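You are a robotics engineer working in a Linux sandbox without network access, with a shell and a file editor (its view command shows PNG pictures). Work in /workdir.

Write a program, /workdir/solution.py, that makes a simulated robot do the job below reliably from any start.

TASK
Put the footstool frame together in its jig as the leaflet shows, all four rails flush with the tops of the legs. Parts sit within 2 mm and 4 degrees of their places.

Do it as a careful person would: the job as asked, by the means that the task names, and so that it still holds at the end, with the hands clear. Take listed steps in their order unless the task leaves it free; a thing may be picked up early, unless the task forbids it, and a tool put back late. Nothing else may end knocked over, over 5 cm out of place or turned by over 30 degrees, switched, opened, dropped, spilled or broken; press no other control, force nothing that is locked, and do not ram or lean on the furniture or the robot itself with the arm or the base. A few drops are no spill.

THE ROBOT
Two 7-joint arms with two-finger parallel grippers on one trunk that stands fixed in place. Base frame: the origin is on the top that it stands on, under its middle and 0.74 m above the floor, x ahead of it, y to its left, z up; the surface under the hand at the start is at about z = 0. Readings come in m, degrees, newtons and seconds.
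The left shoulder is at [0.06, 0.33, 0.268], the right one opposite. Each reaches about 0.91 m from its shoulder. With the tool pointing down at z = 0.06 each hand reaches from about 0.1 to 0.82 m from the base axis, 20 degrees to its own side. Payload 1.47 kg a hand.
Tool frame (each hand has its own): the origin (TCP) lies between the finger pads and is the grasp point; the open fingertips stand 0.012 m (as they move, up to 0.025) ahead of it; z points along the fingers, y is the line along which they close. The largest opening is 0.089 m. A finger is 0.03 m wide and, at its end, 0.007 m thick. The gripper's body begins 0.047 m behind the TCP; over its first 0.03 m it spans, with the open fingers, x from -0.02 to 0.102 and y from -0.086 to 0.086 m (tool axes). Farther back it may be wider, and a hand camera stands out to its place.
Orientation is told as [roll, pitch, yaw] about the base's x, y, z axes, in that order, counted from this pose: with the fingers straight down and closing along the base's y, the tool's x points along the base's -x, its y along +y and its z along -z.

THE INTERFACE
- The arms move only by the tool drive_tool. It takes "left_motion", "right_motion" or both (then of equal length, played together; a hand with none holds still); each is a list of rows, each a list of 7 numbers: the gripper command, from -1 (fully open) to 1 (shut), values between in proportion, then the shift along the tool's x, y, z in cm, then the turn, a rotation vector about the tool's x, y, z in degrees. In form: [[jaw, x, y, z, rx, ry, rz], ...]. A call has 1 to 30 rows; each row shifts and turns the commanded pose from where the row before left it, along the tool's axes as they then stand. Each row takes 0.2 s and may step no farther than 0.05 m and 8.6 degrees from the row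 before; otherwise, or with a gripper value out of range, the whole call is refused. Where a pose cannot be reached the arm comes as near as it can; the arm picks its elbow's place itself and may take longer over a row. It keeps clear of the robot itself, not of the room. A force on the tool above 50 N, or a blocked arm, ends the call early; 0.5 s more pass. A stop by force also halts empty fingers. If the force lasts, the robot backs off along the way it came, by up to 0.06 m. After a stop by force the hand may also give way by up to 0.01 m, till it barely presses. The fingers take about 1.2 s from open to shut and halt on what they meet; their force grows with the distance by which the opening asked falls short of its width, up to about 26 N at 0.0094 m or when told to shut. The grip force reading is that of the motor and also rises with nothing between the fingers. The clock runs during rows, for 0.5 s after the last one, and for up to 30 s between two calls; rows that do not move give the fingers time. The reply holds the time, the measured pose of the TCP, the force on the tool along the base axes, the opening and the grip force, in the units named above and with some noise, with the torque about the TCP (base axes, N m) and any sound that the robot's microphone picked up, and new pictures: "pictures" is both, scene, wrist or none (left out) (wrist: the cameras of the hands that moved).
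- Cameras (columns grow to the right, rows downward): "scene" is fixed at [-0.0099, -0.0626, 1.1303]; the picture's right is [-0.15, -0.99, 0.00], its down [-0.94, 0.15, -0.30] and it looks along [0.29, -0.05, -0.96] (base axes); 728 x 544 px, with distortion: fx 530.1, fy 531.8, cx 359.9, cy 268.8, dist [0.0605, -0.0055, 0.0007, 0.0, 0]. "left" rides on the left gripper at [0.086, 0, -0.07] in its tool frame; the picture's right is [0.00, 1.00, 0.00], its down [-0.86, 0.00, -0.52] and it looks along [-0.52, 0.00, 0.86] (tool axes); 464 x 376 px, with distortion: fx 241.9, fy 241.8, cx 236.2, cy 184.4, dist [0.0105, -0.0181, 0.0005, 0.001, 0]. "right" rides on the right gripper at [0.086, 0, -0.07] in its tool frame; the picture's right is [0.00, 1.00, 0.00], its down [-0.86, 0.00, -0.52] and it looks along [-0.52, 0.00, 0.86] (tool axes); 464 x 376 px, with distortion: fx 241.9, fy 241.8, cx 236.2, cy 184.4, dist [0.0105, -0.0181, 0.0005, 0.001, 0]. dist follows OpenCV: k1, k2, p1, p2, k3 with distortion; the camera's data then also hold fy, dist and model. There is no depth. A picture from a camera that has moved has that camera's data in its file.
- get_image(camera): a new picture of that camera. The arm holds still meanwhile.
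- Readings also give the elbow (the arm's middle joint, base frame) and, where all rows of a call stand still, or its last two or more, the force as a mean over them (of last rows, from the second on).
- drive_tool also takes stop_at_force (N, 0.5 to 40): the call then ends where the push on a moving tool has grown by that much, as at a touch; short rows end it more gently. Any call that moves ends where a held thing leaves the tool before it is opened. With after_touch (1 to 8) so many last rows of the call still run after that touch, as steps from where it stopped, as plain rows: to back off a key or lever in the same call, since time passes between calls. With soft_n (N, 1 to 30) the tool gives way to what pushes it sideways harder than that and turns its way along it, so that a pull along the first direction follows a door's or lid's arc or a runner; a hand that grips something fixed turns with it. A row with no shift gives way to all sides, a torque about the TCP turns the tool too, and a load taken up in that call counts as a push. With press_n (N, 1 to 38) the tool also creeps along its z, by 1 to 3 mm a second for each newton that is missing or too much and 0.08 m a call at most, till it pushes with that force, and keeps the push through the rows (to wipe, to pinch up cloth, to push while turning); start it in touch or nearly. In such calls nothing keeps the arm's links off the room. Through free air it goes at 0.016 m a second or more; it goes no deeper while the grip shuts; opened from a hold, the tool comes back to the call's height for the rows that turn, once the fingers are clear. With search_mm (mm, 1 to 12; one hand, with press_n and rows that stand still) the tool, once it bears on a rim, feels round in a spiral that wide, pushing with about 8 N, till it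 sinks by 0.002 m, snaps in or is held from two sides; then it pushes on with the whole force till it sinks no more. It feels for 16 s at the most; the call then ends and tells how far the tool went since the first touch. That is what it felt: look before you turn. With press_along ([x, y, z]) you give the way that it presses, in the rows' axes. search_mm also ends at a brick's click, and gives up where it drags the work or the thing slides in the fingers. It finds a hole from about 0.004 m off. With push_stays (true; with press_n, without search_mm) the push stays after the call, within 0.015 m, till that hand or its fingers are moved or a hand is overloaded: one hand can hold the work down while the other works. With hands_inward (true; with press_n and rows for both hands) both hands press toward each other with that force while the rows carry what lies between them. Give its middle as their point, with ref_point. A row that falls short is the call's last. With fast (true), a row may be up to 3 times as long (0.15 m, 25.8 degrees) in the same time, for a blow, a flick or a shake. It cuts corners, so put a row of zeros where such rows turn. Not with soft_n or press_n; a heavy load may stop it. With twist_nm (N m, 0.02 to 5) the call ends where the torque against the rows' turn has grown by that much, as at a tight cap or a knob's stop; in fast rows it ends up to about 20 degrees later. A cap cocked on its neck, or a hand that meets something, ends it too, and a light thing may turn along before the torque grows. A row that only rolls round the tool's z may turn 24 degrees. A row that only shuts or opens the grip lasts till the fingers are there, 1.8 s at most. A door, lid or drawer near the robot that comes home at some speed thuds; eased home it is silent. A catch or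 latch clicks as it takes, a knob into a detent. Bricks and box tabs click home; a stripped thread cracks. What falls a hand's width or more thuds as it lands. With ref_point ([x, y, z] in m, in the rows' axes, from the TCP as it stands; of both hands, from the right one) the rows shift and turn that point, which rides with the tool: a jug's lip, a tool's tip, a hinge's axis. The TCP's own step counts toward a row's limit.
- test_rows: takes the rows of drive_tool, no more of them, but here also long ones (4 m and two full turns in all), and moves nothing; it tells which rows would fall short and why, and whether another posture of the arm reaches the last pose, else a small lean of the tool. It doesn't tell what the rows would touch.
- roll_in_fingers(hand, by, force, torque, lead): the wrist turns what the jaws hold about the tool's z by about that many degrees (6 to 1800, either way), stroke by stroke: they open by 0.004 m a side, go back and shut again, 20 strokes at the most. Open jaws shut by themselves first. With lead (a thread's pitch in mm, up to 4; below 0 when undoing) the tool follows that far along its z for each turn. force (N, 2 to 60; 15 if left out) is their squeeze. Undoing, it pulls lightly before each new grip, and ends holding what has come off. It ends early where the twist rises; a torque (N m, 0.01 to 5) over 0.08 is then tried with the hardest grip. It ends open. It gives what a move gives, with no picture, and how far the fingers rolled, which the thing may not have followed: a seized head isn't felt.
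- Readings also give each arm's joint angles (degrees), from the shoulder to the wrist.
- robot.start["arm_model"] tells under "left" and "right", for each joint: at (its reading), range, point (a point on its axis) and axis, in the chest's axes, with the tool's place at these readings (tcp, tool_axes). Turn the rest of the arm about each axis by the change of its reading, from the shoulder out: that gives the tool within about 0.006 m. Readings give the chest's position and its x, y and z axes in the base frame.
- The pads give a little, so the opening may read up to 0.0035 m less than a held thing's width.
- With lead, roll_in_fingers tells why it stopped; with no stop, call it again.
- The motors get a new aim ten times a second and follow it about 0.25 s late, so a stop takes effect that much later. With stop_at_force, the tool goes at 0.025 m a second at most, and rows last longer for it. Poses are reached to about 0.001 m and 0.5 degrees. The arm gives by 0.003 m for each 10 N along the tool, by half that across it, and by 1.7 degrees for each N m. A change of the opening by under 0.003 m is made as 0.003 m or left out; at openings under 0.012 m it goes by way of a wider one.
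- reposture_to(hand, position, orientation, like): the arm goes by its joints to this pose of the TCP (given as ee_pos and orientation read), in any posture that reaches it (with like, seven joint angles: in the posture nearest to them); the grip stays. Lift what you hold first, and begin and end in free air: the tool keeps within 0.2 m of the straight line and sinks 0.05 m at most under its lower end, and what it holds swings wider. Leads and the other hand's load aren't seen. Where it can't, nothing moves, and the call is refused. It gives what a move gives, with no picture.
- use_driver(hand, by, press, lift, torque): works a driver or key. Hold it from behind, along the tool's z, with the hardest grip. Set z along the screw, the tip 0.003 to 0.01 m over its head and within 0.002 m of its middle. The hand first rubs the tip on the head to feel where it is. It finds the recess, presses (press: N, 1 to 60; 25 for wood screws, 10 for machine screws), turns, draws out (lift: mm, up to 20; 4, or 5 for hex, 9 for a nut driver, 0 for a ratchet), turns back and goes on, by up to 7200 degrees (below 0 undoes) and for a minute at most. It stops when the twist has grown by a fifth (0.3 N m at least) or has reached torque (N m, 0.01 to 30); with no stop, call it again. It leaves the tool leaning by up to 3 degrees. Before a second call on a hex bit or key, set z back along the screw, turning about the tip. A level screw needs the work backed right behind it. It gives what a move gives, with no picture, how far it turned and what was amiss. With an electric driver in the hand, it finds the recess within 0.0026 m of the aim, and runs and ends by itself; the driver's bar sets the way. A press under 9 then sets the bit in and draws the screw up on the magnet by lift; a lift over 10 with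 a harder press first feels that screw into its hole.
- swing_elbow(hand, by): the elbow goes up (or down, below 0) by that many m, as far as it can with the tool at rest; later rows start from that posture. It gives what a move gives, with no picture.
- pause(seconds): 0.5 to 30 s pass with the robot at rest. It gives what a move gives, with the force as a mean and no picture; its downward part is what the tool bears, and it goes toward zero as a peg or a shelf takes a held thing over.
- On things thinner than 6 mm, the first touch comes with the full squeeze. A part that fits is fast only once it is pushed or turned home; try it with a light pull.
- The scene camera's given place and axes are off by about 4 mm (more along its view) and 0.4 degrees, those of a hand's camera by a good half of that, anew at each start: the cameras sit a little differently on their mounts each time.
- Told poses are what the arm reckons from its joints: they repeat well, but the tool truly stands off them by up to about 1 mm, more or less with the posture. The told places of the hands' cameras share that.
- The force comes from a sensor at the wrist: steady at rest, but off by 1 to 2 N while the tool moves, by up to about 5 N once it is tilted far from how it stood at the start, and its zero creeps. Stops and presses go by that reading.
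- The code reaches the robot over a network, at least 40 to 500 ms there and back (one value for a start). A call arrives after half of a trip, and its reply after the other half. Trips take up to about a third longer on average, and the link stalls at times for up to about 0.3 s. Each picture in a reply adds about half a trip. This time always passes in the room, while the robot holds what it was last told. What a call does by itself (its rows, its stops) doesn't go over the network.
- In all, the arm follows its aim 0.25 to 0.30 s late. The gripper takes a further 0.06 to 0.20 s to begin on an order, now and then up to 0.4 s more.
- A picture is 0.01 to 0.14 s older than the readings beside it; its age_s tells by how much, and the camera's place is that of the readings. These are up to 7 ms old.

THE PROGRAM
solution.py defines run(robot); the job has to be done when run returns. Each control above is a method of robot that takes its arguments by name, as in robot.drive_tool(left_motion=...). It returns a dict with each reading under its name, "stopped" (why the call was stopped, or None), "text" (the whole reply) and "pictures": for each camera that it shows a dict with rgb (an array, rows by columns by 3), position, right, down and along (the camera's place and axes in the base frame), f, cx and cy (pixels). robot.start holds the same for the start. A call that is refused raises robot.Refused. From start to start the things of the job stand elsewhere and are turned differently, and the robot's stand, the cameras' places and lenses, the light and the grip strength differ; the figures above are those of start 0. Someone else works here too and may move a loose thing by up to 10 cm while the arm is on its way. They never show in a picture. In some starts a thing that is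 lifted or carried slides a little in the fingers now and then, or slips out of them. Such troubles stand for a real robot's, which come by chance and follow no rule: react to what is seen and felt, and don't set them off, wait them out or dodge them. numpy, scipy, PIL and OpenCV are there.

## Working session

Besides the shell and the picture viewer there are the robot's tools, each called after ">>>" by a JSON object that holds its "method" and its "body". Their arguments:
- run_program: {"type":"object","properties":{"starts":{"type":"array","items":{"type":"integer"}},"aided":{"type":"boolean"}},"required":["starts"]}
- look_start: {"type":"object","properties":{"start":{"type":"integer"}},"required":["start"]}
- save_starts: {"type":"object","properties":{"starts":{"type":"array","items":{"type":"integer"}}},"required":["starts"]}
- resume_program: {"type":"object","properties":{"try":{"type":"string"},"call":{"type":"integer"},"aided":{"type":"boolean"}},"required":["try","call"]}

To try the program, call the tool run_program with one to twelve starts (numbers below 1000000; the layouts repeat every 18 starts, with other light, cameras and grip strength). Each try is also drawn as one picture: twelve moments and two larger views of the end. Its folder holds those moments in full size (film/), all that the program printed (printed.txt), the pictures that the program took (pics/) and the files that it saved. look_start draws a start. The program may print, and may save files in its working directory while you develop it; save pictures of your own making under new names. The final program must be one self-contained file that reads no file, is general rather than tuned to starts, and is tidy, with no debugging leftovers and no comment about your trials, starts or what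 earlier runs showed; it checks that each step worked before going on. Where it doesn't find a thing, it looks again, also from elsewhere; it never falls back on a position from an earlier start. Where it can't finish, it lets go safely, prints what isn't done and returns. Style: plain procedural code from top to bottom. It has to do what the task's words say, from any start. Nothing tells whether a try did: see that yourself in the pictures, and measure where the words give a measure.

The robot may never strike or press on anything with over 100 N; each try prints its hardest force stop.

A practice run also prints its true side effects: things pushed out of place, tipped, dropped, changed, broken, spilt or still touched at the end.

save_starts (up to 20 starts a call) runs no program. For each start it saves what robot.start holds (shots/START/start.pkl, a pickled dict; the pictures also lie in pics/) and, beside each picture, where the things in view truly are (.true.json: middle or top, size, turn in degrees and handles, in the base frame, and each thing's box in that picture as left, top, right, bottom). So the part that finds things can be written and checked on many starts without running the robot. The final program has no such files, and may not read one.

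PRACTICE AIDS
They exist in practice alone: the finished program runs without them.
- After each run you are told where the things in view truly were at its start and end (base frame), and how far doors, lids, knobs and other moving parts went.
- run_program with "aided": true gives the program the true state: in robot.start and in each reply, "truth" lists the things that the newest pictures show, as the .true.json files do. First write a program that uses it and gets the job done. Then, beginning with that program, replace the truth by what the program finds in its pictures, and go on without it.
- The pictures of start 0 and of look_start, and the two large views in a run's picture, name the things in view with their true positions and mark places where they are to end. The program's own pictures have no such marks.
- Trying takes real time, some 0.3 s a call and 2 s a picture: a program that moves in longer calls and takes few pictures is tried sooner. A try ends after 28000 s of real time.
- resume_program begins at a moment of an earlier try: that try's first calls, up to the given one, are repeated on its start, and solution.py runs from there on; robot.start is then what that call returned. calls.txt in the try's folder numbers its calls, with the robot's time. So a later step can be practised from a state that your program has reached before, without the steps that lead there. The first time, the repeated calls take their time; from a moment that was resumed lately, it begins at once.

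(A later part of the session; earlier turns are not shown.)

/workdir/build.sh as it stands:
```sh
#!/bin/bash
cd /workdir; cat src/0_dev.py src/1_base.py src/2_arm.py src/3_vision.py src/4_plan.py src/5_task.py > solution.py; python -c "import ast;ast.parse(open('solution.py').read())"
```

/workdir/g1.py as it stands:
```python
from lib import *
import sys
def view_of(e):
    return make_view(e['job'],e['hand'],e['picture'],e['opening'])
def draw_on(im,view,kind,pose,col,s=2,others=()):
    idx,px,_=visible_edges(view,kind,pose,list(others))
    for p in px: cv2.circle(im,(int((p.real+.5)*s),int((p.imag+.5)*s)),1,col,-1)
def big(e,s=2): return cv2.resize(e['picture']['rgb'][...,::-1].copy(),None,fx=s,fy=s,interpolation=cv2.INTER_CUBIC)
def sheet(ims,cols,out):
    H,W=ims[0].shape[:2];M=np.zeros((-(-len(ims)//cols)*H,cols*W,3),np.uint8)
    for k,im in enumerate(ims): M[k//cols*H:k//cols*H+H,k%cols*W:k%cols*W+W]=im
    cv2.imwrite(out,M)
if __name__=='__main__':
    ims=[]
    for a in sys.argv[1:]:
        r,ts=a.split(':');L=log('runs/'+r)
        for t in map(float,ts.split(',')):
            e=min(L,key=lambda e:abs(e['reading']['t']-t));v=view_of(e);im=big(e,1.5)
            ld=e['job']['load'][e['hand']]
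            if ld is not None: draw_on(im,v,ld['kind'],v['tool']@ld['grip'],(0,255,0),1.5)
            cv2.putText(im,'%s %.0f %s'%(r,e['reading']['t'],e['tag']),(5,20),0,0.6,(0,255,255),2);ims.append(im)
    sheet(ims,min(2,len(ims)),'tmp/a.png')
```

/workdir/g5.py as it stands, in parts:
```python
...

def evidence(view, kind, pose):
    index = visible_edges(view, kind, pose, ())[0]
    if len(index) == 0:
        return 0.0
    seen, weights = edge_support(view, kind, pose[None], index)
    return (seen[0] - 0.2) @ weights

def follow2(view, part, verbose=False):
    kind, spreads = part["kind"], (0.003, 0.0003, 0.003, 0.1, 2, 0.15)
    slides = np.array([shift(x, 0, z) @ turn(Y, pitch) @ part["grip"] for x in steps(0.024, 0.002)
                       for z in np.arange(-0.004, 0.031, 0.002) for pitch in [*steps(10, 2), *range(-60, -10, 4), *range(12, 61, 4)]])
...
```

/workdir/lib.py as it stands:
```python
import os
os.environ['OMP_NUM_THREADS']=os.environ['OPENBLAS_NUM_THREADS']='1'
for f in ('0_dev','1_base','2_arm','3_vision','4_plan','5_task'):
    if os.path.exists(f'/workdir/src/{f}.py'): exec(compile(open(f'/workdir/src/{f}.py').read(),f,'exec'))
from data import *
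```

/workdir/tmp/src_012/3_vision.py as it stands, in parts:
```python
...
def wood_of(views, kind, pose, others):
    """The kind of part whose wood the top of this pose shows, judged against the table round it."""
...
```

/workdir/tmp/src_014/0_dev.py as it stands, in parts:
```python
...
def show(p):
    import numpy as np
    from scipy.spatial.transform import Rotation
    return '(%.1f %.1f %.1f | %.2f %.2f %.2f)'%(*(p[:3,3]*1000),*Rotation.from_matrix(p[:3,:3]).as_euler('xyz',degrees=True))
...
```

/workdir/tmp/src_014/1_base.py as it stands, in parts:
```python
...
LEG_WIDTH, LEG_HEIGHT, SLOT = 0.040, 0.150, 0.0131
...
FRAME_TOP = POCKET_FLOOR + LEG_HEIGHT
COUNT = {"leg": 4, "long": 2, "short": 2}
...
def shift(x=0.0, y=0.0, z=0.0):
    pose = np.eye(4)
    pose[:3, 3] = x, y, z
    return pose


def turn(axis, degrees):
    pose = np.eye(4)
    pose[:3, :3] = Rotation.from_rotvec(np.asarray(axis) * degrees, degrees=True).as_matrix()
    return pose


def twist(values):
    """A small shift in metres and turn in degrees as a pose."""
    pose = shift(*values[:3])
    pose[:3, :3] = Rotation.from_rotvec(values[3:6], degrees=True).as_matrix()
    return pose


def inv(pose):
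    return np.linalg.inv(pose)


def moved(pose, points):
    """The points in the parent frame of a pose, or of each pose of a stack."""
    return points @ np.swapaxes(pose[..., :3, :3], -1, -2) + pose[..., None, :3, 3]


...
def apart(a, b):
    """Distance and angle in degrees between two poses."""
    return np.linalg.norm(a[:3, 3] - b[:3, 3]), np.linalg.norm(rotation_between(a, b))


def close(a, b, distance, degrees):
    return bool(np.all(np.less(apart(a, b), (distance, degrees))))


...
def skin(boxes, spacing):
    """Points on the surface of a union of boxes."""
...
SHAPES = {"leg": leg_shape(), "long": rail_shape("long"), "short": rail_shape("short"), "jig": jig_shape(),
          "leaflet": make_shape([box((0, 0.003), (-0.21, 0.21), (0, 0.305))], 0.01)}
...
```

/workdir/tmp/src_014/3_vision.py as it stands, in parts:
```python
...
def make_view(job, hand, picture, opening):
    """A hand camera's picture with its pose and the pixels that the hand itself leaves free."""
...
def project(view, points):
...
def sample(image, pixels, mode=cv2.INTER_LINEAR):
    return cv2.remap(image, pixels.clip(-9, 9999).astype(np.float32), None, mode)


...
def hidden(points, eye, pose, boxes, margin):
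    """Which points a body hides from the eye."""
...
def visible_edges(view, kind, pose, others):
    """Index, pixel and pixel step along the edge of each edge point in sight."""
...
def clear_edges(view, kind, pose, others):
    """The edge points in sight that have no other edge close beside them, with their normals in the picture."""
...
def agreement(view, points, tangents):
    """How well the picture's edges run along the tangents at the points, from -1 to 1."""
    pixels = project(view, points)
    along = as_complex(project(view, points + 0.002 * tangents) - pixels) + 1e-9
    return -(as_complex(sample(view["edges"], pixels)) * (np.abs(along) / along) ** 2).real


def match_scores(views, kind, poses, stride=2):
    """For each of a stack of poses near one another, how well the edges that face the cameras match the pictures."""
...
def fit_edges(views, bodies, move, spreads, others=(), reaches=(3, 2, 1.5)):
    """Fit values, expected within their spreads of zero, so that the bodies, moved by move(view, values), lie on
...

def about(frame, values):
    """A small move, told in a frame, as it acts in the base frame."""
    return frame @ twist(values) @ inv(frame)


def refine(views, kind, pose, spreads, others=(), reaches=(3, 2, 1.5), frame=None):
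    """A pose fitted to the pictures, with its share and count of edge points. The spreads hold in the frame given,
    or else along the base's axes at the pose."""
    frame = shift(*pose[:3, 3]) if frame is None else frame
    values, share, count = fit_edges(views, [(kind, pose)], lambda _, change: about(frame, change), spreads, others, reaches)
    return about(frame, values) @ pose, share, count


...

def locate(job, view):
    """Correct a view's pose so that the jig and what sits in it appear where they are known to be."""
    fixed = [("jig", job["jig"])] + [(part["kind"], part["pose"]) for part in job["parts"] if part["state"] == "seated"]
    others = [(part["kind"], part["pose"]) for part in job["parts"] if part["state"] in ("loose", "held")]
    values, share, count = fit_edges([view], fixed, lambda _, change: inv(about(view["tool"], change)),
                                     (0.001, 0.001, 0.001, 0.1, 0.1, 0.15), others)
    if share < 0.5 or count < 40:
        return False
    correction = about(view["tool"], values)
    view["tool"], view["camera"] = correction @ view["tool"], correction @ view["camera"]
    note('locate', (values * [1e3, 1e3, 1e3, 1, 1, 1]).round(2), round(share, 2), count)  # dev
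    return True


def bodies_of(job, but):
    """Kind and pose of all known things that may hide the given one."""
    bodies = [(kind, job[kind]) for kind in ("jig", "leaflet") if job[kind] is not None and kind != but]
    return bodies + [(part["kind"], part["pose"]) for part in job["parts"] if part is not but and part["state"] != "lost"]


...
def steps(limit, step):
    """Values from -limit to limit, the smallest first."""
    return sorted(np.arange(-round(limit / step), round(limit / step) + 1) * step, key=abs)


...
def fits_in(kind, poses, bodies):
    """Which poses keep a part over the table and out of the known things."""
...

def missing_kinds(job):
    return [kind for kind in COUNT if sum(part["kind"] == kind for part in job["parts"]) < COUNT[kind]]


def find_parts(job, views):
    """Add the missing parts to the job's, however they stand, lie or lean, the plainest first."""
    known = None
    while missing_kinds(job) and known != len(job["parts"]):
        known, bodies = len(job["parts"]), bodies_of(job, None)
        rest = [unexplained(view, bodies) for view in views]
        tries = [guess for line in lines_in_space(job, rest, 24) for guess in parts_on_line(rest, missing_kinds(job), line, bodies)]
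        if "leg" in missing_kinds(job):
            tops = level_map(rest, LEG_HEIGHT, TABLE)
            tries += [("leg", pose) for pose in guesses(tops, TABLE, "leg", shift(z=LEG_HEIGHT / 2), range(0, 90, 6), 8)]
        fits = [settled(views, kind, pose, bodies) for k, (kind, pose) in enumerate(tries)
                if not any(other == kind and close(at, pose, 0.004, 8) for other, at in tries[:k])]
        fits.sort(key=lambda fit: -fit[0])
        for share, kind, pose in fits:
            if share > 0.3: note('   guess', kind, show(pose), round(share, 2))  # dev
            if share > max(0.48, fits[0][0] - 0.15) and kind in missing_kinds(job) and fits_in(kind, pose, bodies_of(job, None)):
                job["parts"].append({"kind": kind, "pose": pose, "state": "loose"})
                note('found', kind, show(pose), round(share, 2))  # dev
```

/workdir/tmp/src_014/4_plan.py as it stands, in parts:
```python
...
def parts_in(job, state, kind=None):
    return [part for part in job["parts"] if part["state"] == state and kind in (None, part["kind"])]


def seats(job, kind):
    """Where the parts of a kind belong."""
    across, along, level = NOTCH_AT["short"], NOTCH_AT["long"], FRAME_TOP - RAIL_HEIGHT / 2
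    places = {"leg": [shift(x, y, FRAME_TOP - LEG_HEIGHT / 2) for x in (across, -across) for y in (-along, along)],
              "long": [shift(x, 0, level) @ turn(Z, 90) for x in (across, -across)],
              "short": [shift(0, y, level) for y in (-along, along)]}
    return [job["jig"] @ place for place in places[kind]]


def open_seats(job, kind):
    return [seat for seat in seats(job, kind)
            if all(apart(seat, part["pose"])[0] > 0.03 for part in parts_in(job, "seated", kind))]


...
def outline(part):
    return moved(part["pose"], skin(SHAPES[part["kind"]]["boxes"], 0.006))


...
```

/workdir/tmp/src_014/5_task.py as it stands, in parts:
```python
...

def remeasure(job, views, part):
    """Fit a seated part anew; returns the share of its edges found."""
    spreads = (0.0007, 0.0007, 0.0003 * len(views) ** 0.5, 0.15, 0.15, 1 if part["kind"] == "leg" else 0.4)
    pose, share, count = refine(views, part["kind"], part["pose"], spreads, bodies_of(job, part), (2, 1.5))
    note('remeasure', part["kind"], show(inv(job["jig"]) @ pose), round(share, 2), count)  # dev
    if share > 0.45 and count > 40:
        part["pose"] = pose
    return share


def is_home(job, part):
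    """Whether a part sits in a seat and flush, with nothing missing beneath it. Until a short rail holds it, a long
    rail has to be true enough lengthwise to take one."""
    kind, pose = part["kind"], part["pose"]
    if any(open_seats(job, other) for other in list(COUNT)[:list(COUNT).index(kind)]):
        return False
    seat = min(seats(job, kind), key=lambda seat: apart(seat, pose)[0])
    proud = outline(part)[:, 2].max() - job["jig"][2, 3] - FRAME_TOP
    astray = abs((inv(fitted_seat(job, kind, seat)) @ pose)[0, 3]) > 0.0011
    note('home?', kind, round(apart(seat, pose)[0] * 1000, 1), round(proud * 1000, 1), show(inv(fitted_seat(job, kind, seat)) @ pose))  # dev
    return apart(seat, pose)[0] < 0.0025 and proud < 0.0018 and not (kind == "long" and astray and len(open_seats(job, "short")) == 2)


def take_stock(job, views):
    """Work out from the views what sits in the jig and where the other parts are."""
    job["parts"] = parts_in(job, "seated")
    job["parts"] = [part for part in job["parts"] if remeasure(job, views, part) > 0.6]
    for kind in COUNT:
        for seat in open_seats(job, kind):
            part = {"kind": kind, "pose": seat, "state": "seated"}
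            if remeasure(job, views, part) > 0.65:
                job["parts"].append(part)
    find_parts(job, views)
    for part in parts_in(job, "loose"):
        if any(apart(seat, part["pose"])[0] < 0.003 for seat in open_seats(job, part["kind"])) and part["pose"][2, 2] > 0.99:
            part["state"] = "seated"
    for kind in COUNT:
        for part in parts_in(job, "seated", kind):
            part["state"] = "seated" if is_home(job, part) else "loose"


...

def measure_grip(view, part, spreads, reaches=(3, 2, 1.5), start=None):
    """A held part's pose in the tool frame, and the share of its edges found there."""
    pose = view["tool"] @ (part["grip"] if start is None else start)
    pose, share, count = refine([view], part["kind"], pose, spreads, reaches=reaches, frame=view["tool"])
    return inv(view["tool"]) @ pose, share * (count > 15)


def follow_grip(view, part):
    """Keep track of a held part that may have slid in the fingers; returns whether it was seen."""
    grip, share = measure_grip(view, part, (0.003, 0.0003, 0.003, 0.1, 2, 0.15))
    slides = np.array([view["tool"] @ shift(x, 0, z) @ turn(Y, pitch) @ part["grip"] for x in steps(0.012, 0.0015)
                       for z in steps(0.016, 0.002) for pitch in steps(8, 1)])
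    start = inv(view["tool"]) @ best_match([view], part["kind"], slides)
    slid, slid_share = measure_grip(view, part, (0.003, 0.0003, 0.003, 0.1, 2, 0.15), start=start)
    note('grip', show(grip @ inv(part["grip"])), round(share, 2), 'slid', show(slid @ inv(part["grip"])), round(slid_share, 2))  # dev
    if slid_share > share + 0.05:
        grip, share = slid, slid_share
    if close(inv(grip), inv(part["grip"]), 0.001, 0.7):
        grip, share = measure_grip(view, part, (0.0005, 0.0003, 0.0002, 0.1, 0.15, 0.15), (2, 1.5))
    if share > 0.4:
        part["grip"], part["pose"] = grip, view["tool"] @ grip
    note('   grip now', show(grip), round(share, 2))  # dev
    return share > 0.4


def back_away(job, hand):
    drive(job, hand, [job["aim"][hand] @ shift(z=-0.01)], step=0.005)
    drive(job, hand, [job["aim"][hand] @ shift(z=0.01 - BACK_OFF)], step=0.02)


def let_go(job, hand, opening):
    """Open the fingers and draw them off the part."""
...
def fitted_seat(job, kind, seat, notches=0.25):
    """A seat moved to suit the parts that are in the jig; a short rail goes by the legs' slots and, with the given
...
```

View /workdir/tmp/a.png

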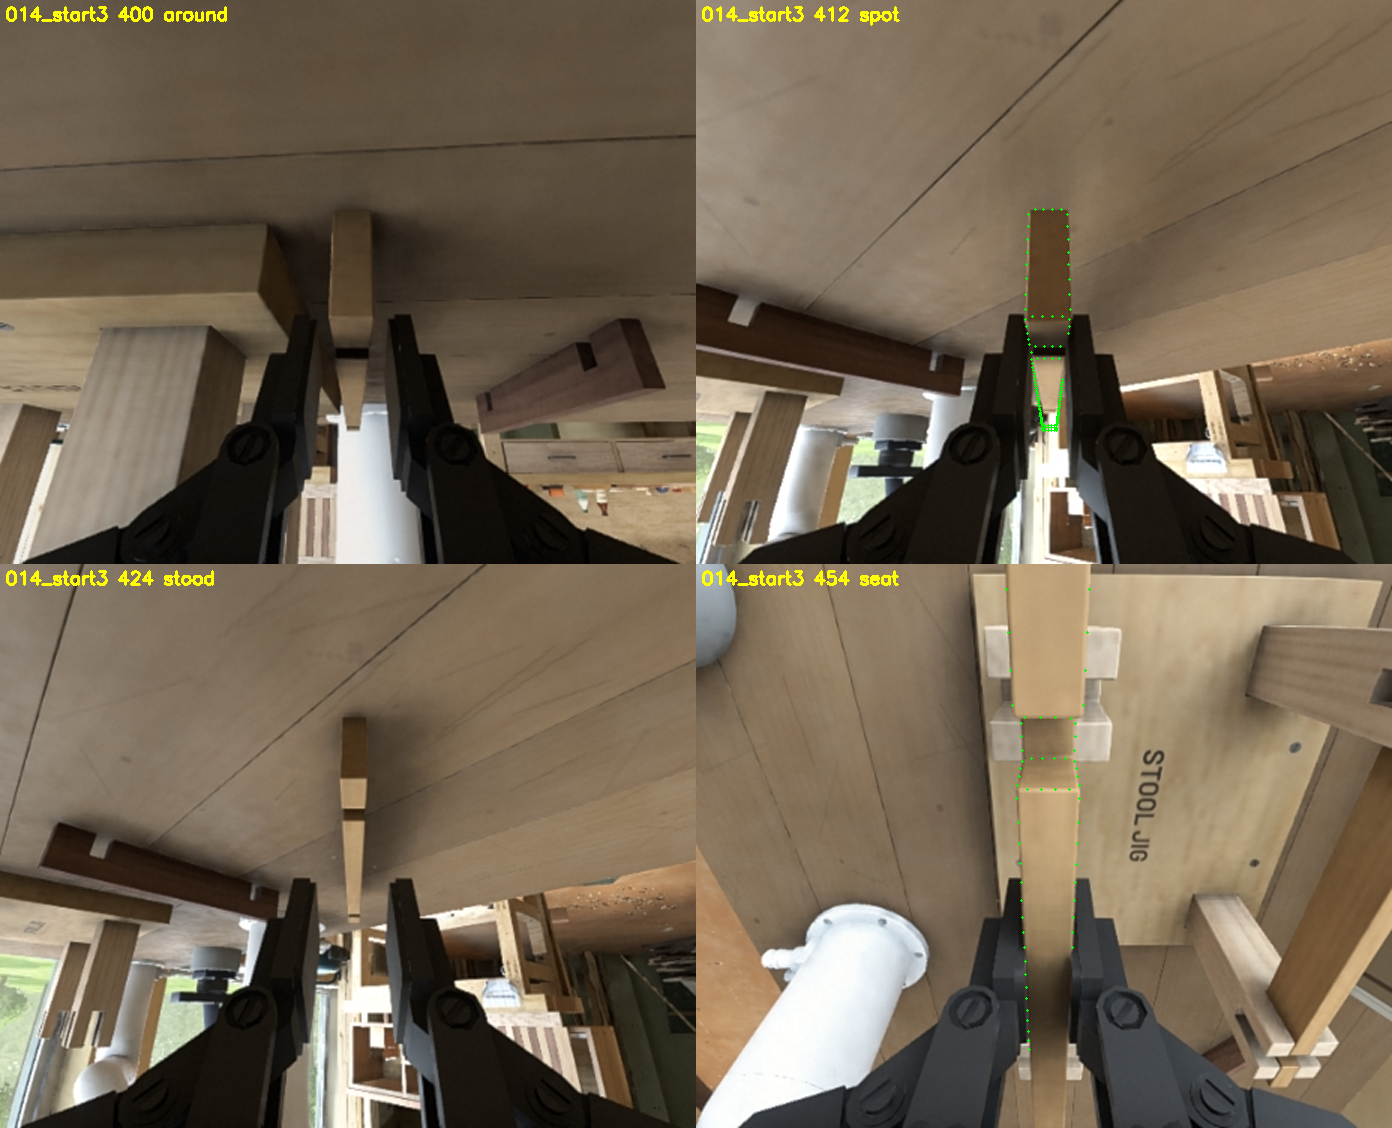

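```bash
cd /workdir && cat v4.py f1.py scenes.py; cat > g6.py <<'EOF'
from g1 import *
def note(*a): pass
def tone(views, kind, pose, bodies):
    points = moved(pose, skin(SHAPES[kind]["boxes"][:1], 0.006))
    found = []
    for view in views:
        pixels = project(view, points)[None]
        shown = sample(view["free"], pixels, cv2.INTER_NEAREST)[0] > 0
        for other, at in bodies:
            shown &= ~hidden(points, view["camera"][:3, 3], at, SHAPES[other]["boxes"], 0.002)
        if shown.sum() > 100:
            found.append(np.median(sample(view["tones"], pixels)[0, shown], axis=0) - np.median(view["tones"][view["free"] > 0], axis=0))
    return np.median(found, axis=0), len(found)
def tone2(views, kind, pose):
    points = moved(pose, np.linspace(-0.09 * X, 0.09 * X, 30))
    found = []
    for view in views:
        pixels = project(view, points)[None]
        shown = sample(view["free"], pixels, cv2.INTER_NEAREST)[0] > 0
        found += list(sample(view["tones"], pixels)[0, shown] - np.median(view["tones"][view["free"] > 0], axis=0))
    return np.median(found, axis=0)
out={'long':[],'short':[]}
for r in RUNS:
    k=num(r)%18;L=log(r);job=pickle.load(open(f'tmp/job{k}.pkl','rb'))
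    views=[make_view(job,e['hand'],e['picture'],e['opening']) for e in L][:12]
    for p in job['parts']:
        if p['kind']!='leg':
            t=tone2(views,p['kind'],p['pose']);out[p['kind']].append(t)
            print(k,p['kind'],t,round(t[2]-t[1],3))
for k,v in out.items(): v=np.array(v);print(k,v.mean(0),v.min(0),v.max(0),(v[:,2]-v[:,1]).min(),(v[:,2]-v[:,1]).max())
EOF
python g6.py | tail -76
```

```text
exec(open('lib.py').read())
import sys,time
D=[];G=[]
def note(*a):
    if a[0]=='found': D.append(a[-1])
    if a[0]=='   guess': G.append(a)
for r in [RUNS[int(a)] for a in sys.argv[1:]]:
    st=pickle.load(open(f'shots/{num(r)%18}/start.pkl','rb'))
    job={'camera_error':{h:np.eye(4) for h in HANDS},'jig':None,'leaflet':None,'parts':[],'arms':{h:arm_model(st,h) for h in HANDS}}
    L=log(r);views=[make_view(job,h,p,op) for i,(h,p,t,op) in enumerate(L) if i%7<6]
    T=truth(num(r));t0=time.time()
    find_jig(job,views);t1=time.time()
    job['leaflet']=lf=find_leaflet(views);t2=time.time()
    tl=[t for t in T if t[0]=='leaflet'][0]
    s=f'{r[-8:]} lf '+('None' if lf is None else '%.0f'%np.linalg.norm(((lf@turn(Y,-30)@shift(0.093))[:2,3]-tl[1][:2])*1000))
    D.clear();find_parts(job,views)
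    for kind in COUNT:
        s+=' |'+kind
        for i,q in enumerate(job['parts']):
            if q['kind']!=kind: continue
            p=q['pose'];d=min((np.linalg.norm(c-p[:3,3]),k,i) for i,(k,c,y) in enumerate(T))
            good=d[0]<0.004 and d[1]==kind and (p[2,2]>0.9999 or p[2,3]<0.01)
            s+=f' {D[i]:.2f}'+('' if good else f'[{d[1]}{d[0]*1000:.0f} {show(p)}]')
    print(s,'' if len(job['parts'])==8 else 'MISSING','%.0fs'%(time.time()-t2),flush=True)
exec(open('lib.py').read())
import sys,time
def scene(name):
    E=pickle.load(open(f'tmp/scene_{name}.pkl','rb'));job=E[-1]['job']
    views=[make_view(job,e['hand'],e['picture'],e['opening']) for e in E]
    return job,views
def draw(views,lines=(),bodies=(),out='tmp/a.png',ks=None,cols=4,s=1):
    ims=[]
    for v in (views if ks is None else [views[k] for k in ks]):
        im=cv2.resize(np.ascontiguousarray(v['lens']['rgb'][...,::-1]),None,fx=s,fy=s,interpolation=cv2.INTER_CUBIC)
        for i,(m,d,sc,l) in enumerate(lines):
            p=(project(v,np.array([m-d*l/2,m+d*l/2])).clip(-3000,3000)*s).astype(int);cv2.line(im,tuple(p[0]),tuple(p[1]),(0,255,0) if i<10 else (0,0,255),1)
        for kind,pose in bodies:
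            idx,px,_=visible_edges(v,kind,pose,[])
            for q in px: cv2.circle(im,(int((q.real+.5)*s),int((q.imag+.5)*s)),0,{'leg':(255,255,0),'long':(0,255,0),'short':(0,255,255)}.get(kind,(255,0,255)),-1)
        ims.append(im)
    while len(ims)%cols: ims.append(ims[0]*0)
    cv2.imwrite(out,np.vstack([np.hstack(ims[i:i+cols]) for i in range(0,len(ims),cols)]))
if __name__=='__main__':
  for name in sys.argv[1:]:
    job,views=scene(name);job['parts']=parts_in(job,'seated');t0=time.time();print(name,len(views))
    find_parts(job,views[:12]);print('%.0fs'%(time.time()-t0),len(job['parts']))
    draw(views[:12],bodies=[(p['kind'],p['pose']) for p in parts_in(job,'loose')])
# offline test scenes: (name, job, views, truth list)
from lib import *
def tours(r):
    L=log(r); out=[]; cur=[]
    for e in L:
        if e['tag']=='tour' and not (len(cur)>=10 and e['hand']=='left' and cur[-1]['hand']=='right'): cur.append(e)
        else:
            if cur: out.append(cur)
            cur=[e] if e['tag']=='tour' else []
    if cur: out.append(cur)
    return out
def slim(r,ks):
    T=tours(r)
    for k in ks:
        pickle.dump(T[k],open(f'tmp/scene_{r.split("/")[1]}_{k}.pkl','wb'))
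    print(r,[(k,len(t),round(t[0]['reading']['t'])) for k,t in enumerate(T)])
if __name__=='__main__':
    slim('runs/012_start1',[1,2,3,4,5]); slim('runs/012_start2',[1,2,3,4]); slim('runs/012_start0',[1,2,5]); slim('runs/012_start9',[1])Traceback (most recent call last):
  File "/workdir/g6.py", line 25, in <module>
    views=[make_view(job,e['hand'],e['picture'],e['opening']) for e in L][:12]
                         ~^^^^^^^^
TypeError: tuple indices must be integers or slices, not str
```

```bash
cd /workdir && sed -i "s/views=\[make_view(job,e\['hand'\],e\['picture'\],e\['opening'\]) for e in L\]\[:12\]/views=[make_view(job,h,p,op) for i,(h,p,t,op) in enumerate(L) if i%7<6]/" g6.py && python g6.py | tail -76
```

```text
0 long [-0.108  0.145  0.189] 0.044
0 long [-0.115  0.178  0.183] 0.005
0 short [-0.452  0.25  -0.021] -0.27
0 short [-0.708  0.27  -0.012] -0.282
1 long [-0.026  0.092  0.126] 0.034
1 long [-0.132  0.15   0.173] 0.023
1 short [-0.585  0.268 -0.005] -0.273
1 short [-0.502  0.235 -0.056] -0.292
2 long [-0.228  0.124  0.163] 0.039
2 long [-0.164  0.14   0.153] 0.013
2 short [-0.195  0.163 -0.09 ] -0.254
2 short [-0.418  0.206 -0.057] -0.263
3 long [-0.299  0.122  0.17 ] 0.048
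3 long [-0.186  0.117  0.161] 0.044
3 short [-0.25   0.202 -0.066] -0.268
3 short [-0.205  0.203 -0.045] -0.248
4 long [-0.223  0.12   0.154] 0.034
4 long [0.155 0.059 0.135] 0.076
4 short [-0.606  0.275 -0.026] -0.301
4 short [-0.245  0.202 -0.051] -0.253
5 long [-0.397  0.139  0.161] 0.022
5 long [-0.192  0.09   0.145] 0.055
5 short [-0.112  0.169 -0.067] -0.237
5 short [-0.406  0.196 -0.061] -0.257
6 long [-0.064  0.124  0.165] 0.042
6 long [0.011 0.078 0.131] 0.052
6 short [-0.416  0.217 -0.043] -0.26
6 short [-0.408  0.226 -0.051] -0.276
7 long [-0.008  0.121  0.145] 0.025
7 long [-0.152  0.137  0.151] 0.015
7 short [-0.632  0.28  -0.023] -0.304
7 short [-0.501  0.265 -0.027] -0.293
8 long [0.142 0.096 0.161] 0.065
8 long [0.099 0.066 0.134] 0.068
8 short [-0.152  0.182 -0.077] -0.259
8 short [-0.108  0.176 -0.054] -0.23
9 long [-0.083  0.097  0.139] 0.042
9 long [-0.229  0.115  0.151] 0.037
9 short [-0.437  0.197 -0.068] -0.265
9 short [-0.032  0.182 -0.063] -0.246
10 long [-0.006  0.094  0.129] 0.035
10 long [-0.022  0.097  0.143] 0.046
10 short [-0.21   0.222 -0.064] -0.286
10 short [-0.064  0.177 -0.078] -0.255
11 long [-0.008  0.095  0.157] 0.062
11 long [-0.096  0.093  0.122] 0.029
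11 short [-0.296  0.158 -0.076] -0.234
11 short [-0.41   0.217 -0.054] -0.271
12 long [0.232 0.069 0.138] 0.07
12 long [0.303 0.042 0.111] 0.069
12 short [-0.216  0.2   -0.052] -0.252
12 short [-0.286  0.206 -0.057] -0.263
13 long [-0.071  0.148  0.182] 0.034
13 long [0.266 0.066 0.122] 0.056
13 short [-0.624  0.217 -0.048] -0.265
13 short [-0.358  0.2   -0.053] -0.253
14 long [-0.253  0.14   0.192] 0.052
14 long [-0.281  0.182  0.2  ] 0.018
14 short [-0.7    0.267 -0.02 ] -0.287
14 short [-0.027  0.101 -0.103] -0.204
15 long [-0.001  0.097  0.14 ] 0.043
15 long [0.121 0.067 0.124] 0.057
15 short [-0.192  0.193 -0.069] -0.262
15 short [-0.072  0.164 -0.07 ] -0.234
16 long [-0.127  0.124  0.145] 0.021
16 long [-0.01   0.134  0.156] 0.022
16 short [-0.362  0.204 -0.069] -0.273
16 short [-0.083  0.172 -0.077] -0.249
17 long [-0.072  0.146  0.199] 0.052
17 long [0.02  0.092 0.168] 0.076
17 short [-0.495  0.267 -0.01 ] -0.277
17 short [-0.005  0.173 -0.077] -0.25
long [-0.061  0.111  0.153] [-0.397  0.042  0.111] [0.303 0.182 0.2  ] 0.0046580136 0.07616767
short [-0.327  0.208 -0.054] [-0.708  0.101 -0.103] [-0.005  0.28  -0.005] -0.3035927 -0.20394938
```

```bash
cd /workdir && python - <<'EOF'
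import re
def sub(f,a,b,cnt=1):
    s=open(f).read(); assert a in s,(f,a[:60]); open(f,'w').write(s.replace(a,b,cnt))
def between_(f,start,end,new):
    s=open(f).read(); i=s.index(start); j=s.index(end,i) if end else len(s); open(f,'w').write(s[:i]+new+s[j:])
V='src/3_vision.py'
between_(V,'def locate(job, view):','def bodies_of(','''def best_shift(views, bodies, others, shifts):
    """The shift that best puts the bodies' edges in sight on those of the pictures; near edges count most."""
    scores = np.zeros(len(shifts))
    for view, (kind, pose) in itertools.product(views, bodies):
        index = clear_edges(view, kind, pose, [body for body in bodies if body[1] is not pose] + others)[0]
        if len(index):
            points, tangents, edges = (SHAPES[kind][key][index] for key in ("points", "tangents", "edge"))
            points = moved(pose, points)
            weights = np.bincount(edges)[edges] ** -0.4 / np.linalg.norm(points - view["camera"][:3, 3], axis=1)
            scores += agreement(view, points + shifts[:, None], tangents @ pose[:3, :3].T) @ weights
    return shift(*shifts[scores.argmax()])


def locate(job, view, but):
    """Correct a view's pose so that the jig and what sits in it, but for one part, appear where they are known to be."""
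    fixed = [("jig", job["jig"])] + [(part["kind"], part["pose"]) for part in parts_in(job, "seated") if part is not but]
    others = [(part["kind"], part["pose"]) for part in parts_in(job, "loose") + [but]]
    shifts = np.array(list(itertools.product(steps(0.003, 0.0005), steps(0.003, 0.0005), steps(0.001, 0.001))))
    rough = best_shift([view], fixed, others, shifts)
    values, share, count = fit_edges([view], fixed, lambda _, change: inv(about(view["tool"], change)) @ rough,
                                     (0.001, 0.001, 0.001, 0.15, 0.15, 0.15), others)
    note('locate', show(inv(view["tool"]) @ inv(rough) @ view["tool"] @ twist(values)), round(share, 2), count)  # dev
    if share > 0.45 and count > 40:
        correction = inv(rough) @ about(view["tool"], values)
        view["tool"], view["camera"] = correction @ view["tool"], correction @ view["camera"]
    return share > 0.45 and count > 40


''')
sub(V,'''def missing_kinds(job):''','''def wood_of(views, pose):
    """Which rail's wood shows along a rail at this pose: against the table, oak is yellow and walnut red."""
    hues = []
    for view in views:
        pixels = project(view, moved(pose, np.linspace(-0.09 * X, 0.09 * X, 30)))[None]
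        tones = sample(view["tones"], pixels)[sample(view["free"], pixels, cv2.INTER_NEAREST) > 0]
        hues += list((tones - np.median(view["tones"][::4, ::4][view["free"][::4, ::4] > 0], axis=0)) @ [0, -1, 1])
    return "long" if hues and np.median(hues) > -0.11 else "short"


def missing_kinds(job):''')
sub(V,'''            if share > 0.3: note('   guess', kind, show(pose), round(share, 2))  # dev
            if share > max(0.48, fits[0][0] - 0.15) and kind in missing_kinds(job) and fits_in(kind, pose, bodies_of(job, None)):''',
'''            if share > max(0.48, fits[0][0] - 0.15) and kind in missing_kinds(job) and fits_in(kind, pose, bodies_of(job, None)):''')
sub(V,'''        fits.sort(key=lambda fit: -fit[0])
''','''        fits = sorted((fit for fit in fits if fit[1] in ("leg", wood_of(views, fit[2]))), key=lambda fit: -fit[0])
''')
sub(V,'''def about(frame, values):''','''def evidence(view, kind, pose):
    """How much the edges in sight speak for a pose, a short edge counting nearly as much as a long one."""
    index = visible_edges(view, kind, pose, [])[0]
    if len(index) == 0:
        return 0.0
    points, tangents, edges = (SHAPES[kind][key][index] for key in ("points", "tangents", "edge"))
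    return (agreement(view, moved(pose, points[None]), tangents @ pose[:3, :3].T)[0] - 0.2) @ np.bincount(edges)[edges] ** -0.6


def about(frame, values):''')

T='src/5_task.py'
between_(T,'def remeasure(','def take_stock(','''def remeasure(job, views, part):
    """Fit a seated part anew; returns the share of its edges found."""
    kind, pose, others = part["kind"], part["pose"], bodies_of(job, part)
    if kind == "long":
        pose = best_shift(views, [(kind, pose)], others, np.outer(steps(0.003, 0.00025), pose[:3, 0])) @ pose
    spreads = (0.0007, 0.0007, 0.0003 * len(views) ** 0.5, 0.15, 0.15, 1 if kind == "leg" else 0.4)
    pose, share, count = refine(views, kind, pose, spreads, others, (2, 1.5))
    note('remeasure', kind, show(inv(job["jig"]) @ pose), round(share, 2), count)  # dev
    if share > 0.45 and count > 40:
        part["pose"] = pose
    return share


def is_home(job, part, play):
    """Whether a part sits in a seat and flush, with nothing missing beneath it. Until a short rail holds it, a long
    rail has to be true enough lengthwise to take one."""
    kind, pose = part["kind"], part["pose"]
    if any(open_seats(job, other) for other in kinds_before(kind)):
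        return False
    seat = min(seats(job, kind), key=lambda seat: apart(seat, pose)[0])
    level = np.mean([leg["pose"][2, 3] for leg in parts_in(job, "seated", "leg")]) + LEG_HEIGHT / 2
    proud = outline(part)[:, 2].max() - (job["jig"][2, 3] + FRAME_TOP if kind == "leg" else level)
    astray = abs((inv(fitted_seat(job, kind, seat)) @ pose)[0, 3]) > play
    note('home?', kind, round(apart(seat, pose)[0] * 1000, 1), round(proud * 1000, 1), show(inv(fitted_seat(job, kind, seat)) @ pose))  # dev
    return apart(seat, pose)[0] < 0.003 and proud < 0.002 and not (kind == "long" and astray and len(open_seats(job, "short")) == 2)


''')
sub(T,'if is_home(job, part) else','if is_home(job, part, 0.0012) else')
between_(T,'def follow_grip(','def back_away(','''def follow_grip(view, part):
    """Keep track of a held part that may have slid or turned in the fingers; returns whether it was seen."""
    kind, before = part["kind"], part["grip"]
    slides = np.array([shift(x, 0, z) @ turn(Y, pitch) @ before for x in steps(0.024, 0.002)
                       for z in np.arange(-0.004, 0.035, 0.002) for pitch in {*steps(8, 2), *steps(24, 4)}])
    blurred = dict(view, edges=cv2.GaussianBlur(view["edges"], (0, 0), 2.5))
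    starts, fits = [before], []
    for slide in slides[np.argsort(-match_scores([blurred], kind, view["tool"] @ slides, 1))[:300]]:
        if len(starts) < 12 and not any(close(inv(slide), inv(start), 0.003, 3) for start in starts):
            starts.append(slide)
    for start in starts:
        grip, share = measure_grip(view, part, (0.003, 0.0003, 0.003, 0.1, 2, 0.15), (5, 3, 2, 1.5), start)
        change = np.dot(apart(inv(grip), inv(before)), (2, 0.004))
        fits.append((share + 0.025 * evidence(view, kind, view["tool"] @ grip) - change + 0.04 * (start is before), share, grip))
    _, share, grip = max(fits, key=lambda fit: fit[0])
    note('grip', show(grip @ inv(before)), round(share, 2), 'local', show(fits[0][2] @ inv(before)), round(fits[0][1], 2))  # dev
    if close(inv(grip), inv(before), 0.0012, 0.8):
        grip, share = measure_grip(view, part, (0.0005, 0.0003, 0.0002, 0.1, 0.15, 0.15), (2, 1.5), before)
    if share > 0.45:
        part["grip"], part["pose"] = grip, view["tool"] @ grip
    return share > 0.45


''')
sub(T,'''def measure_grip(view, part, spreads, reaches=(3, 2, 1.5), start=None):
    """A held part's pose in the tool frame, and the share of its edges found there."""
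    pose = view["tool"] @ (part["grip"] if start is None else start)
    pose, share, count = refine([view], part["kind"], pose, spreads, reaches=reaches, frame=view["tool"])''',
'''def measure_grip(view, part, spreads, reaches, start):
    """A held part's pose in the tool frame, and the share of its edges found there."""
    pose, share, count = refine([view], part["kind"], view["tool"] @ start, spreads, reaches=reaches, frame=view["tool"])''')
sub('src/4_plan.py','''def seats(job, kind):''','''def kinds_before(kind):
    return list(COUNT)[:list(COUNT).index(kind)]


def seats(job, kind):''')
EOF
cat > g7.py <<'EOF'
from g1 import *
N=[]
def note(*a): N.append(a)
for r in sys.argv[1:]:
    print(r)
    for e in log('runs/'+r):
        if e['tag']!='seated': continue
        job=e['job'];v=view_of(e)
        near=lambda p:np.linalg.norm((p['pose']-v['tool'])[:2,3])
        rails=[p for p in parts_in(job,'seated') if p['kind']!='leg']
        if not rails: continue
        but=min(rails,key=near)
        if near(but)>0.06: continue
        N.clear();ok=locate(job,v,but)
        for o in parts_in(job,'seated'):
            if o is not but and apart(o['pose'],but['pose'])[0]<0.14: remeasure(job,[v],o)
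        sh=remeasure(job,[v],but);is_home(job,but,0.001)
        print('%4.0f'%e['reading']['t'],*N[0],'| %.2f'%sh,*N[-1])
EOF
python g7.py 014_start0 014_start1 014_start2 014_start3 014_start5 014_start17; grep -h "home? long" runs/014_start[023]/printed.txt
```

```text
014_start0
[0|1] locate (0.4 -0.3 0.1 | -0.15 0.03 0.01) 0.88 393
[0|1] remeasure leg (-75.2 105.0 86.5 | 0.09 -0.04 -0.10) 0.91 65
[0|1] remeasure leg (-75.1 -105.1 86.9 | -0.01 0.03 -0.09) 0.97 96
[0|1] remeasure long (-75.4 0.3 144.0 | -0.00 0.05 -89.90) 0.86 105
[0|1] home? long 0.5 0.2 (0.3 0.2 -0.0 | 0.01 0.02 -179.93)
[618|876] home? long 0.4 0.3 (0.2 -0.2 0.2 | -0.09 -0.02 179.88)
[618|876] home? long 0.6 0.5 (0.1 -0.0 0.5 | 0.26 -0.01 -0.00)
[525|692] home? long 1.2 0.9 (1.0 -0.0 0.8 | 0.06 -0.01 -179.97)
[525|692] home? long 0.4 0.2 (1.0 -0.2 0.3 | -0.01 -0.00 -0.04)
[685|887] home? long 1.1 1.1 (0.4 -0.0 1.0 | 0.05 -0.01 179.95)
[685|887] home? long 0.5 0.5 (0.6 -0.1 0.5 | 0.05 0.02 -0.10)
[803|1027] home? long 0.9 1.0 (0.2 -0.1 0.9 | 0.11 -0.03 179.94)
[803|1027] home? long 0.4 0.4 (0.5 0.0 0.4 | 0.02 0.02 -0.11)
[959|1205] home? long 1.2 1.2 (0.2 -0.1 1.2 | 0.14 0.02 -179.90)
[959|1205] home? long 0.7 0.7 (0.5 -0.2 0.6 | 0.06 0.03 0.02)
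[675|960] home? long 0.7 0.5 (-0.0 -0.2 0.5 | -0.06 -0.00 -179.93)
[675|960] home? long 0.9 0.9 (0.3 -0.1 0.7 | 0.22 0.08 0.12)Traceback (most recent call last):
  File "/workdir/g7.py", line 18, in <module>
    print('%4.0f'%e['reading']['t'],*N[0],'| %.2f'%sh,*N[-1])
                                     ~^^^
IndexError: list index out of range
```

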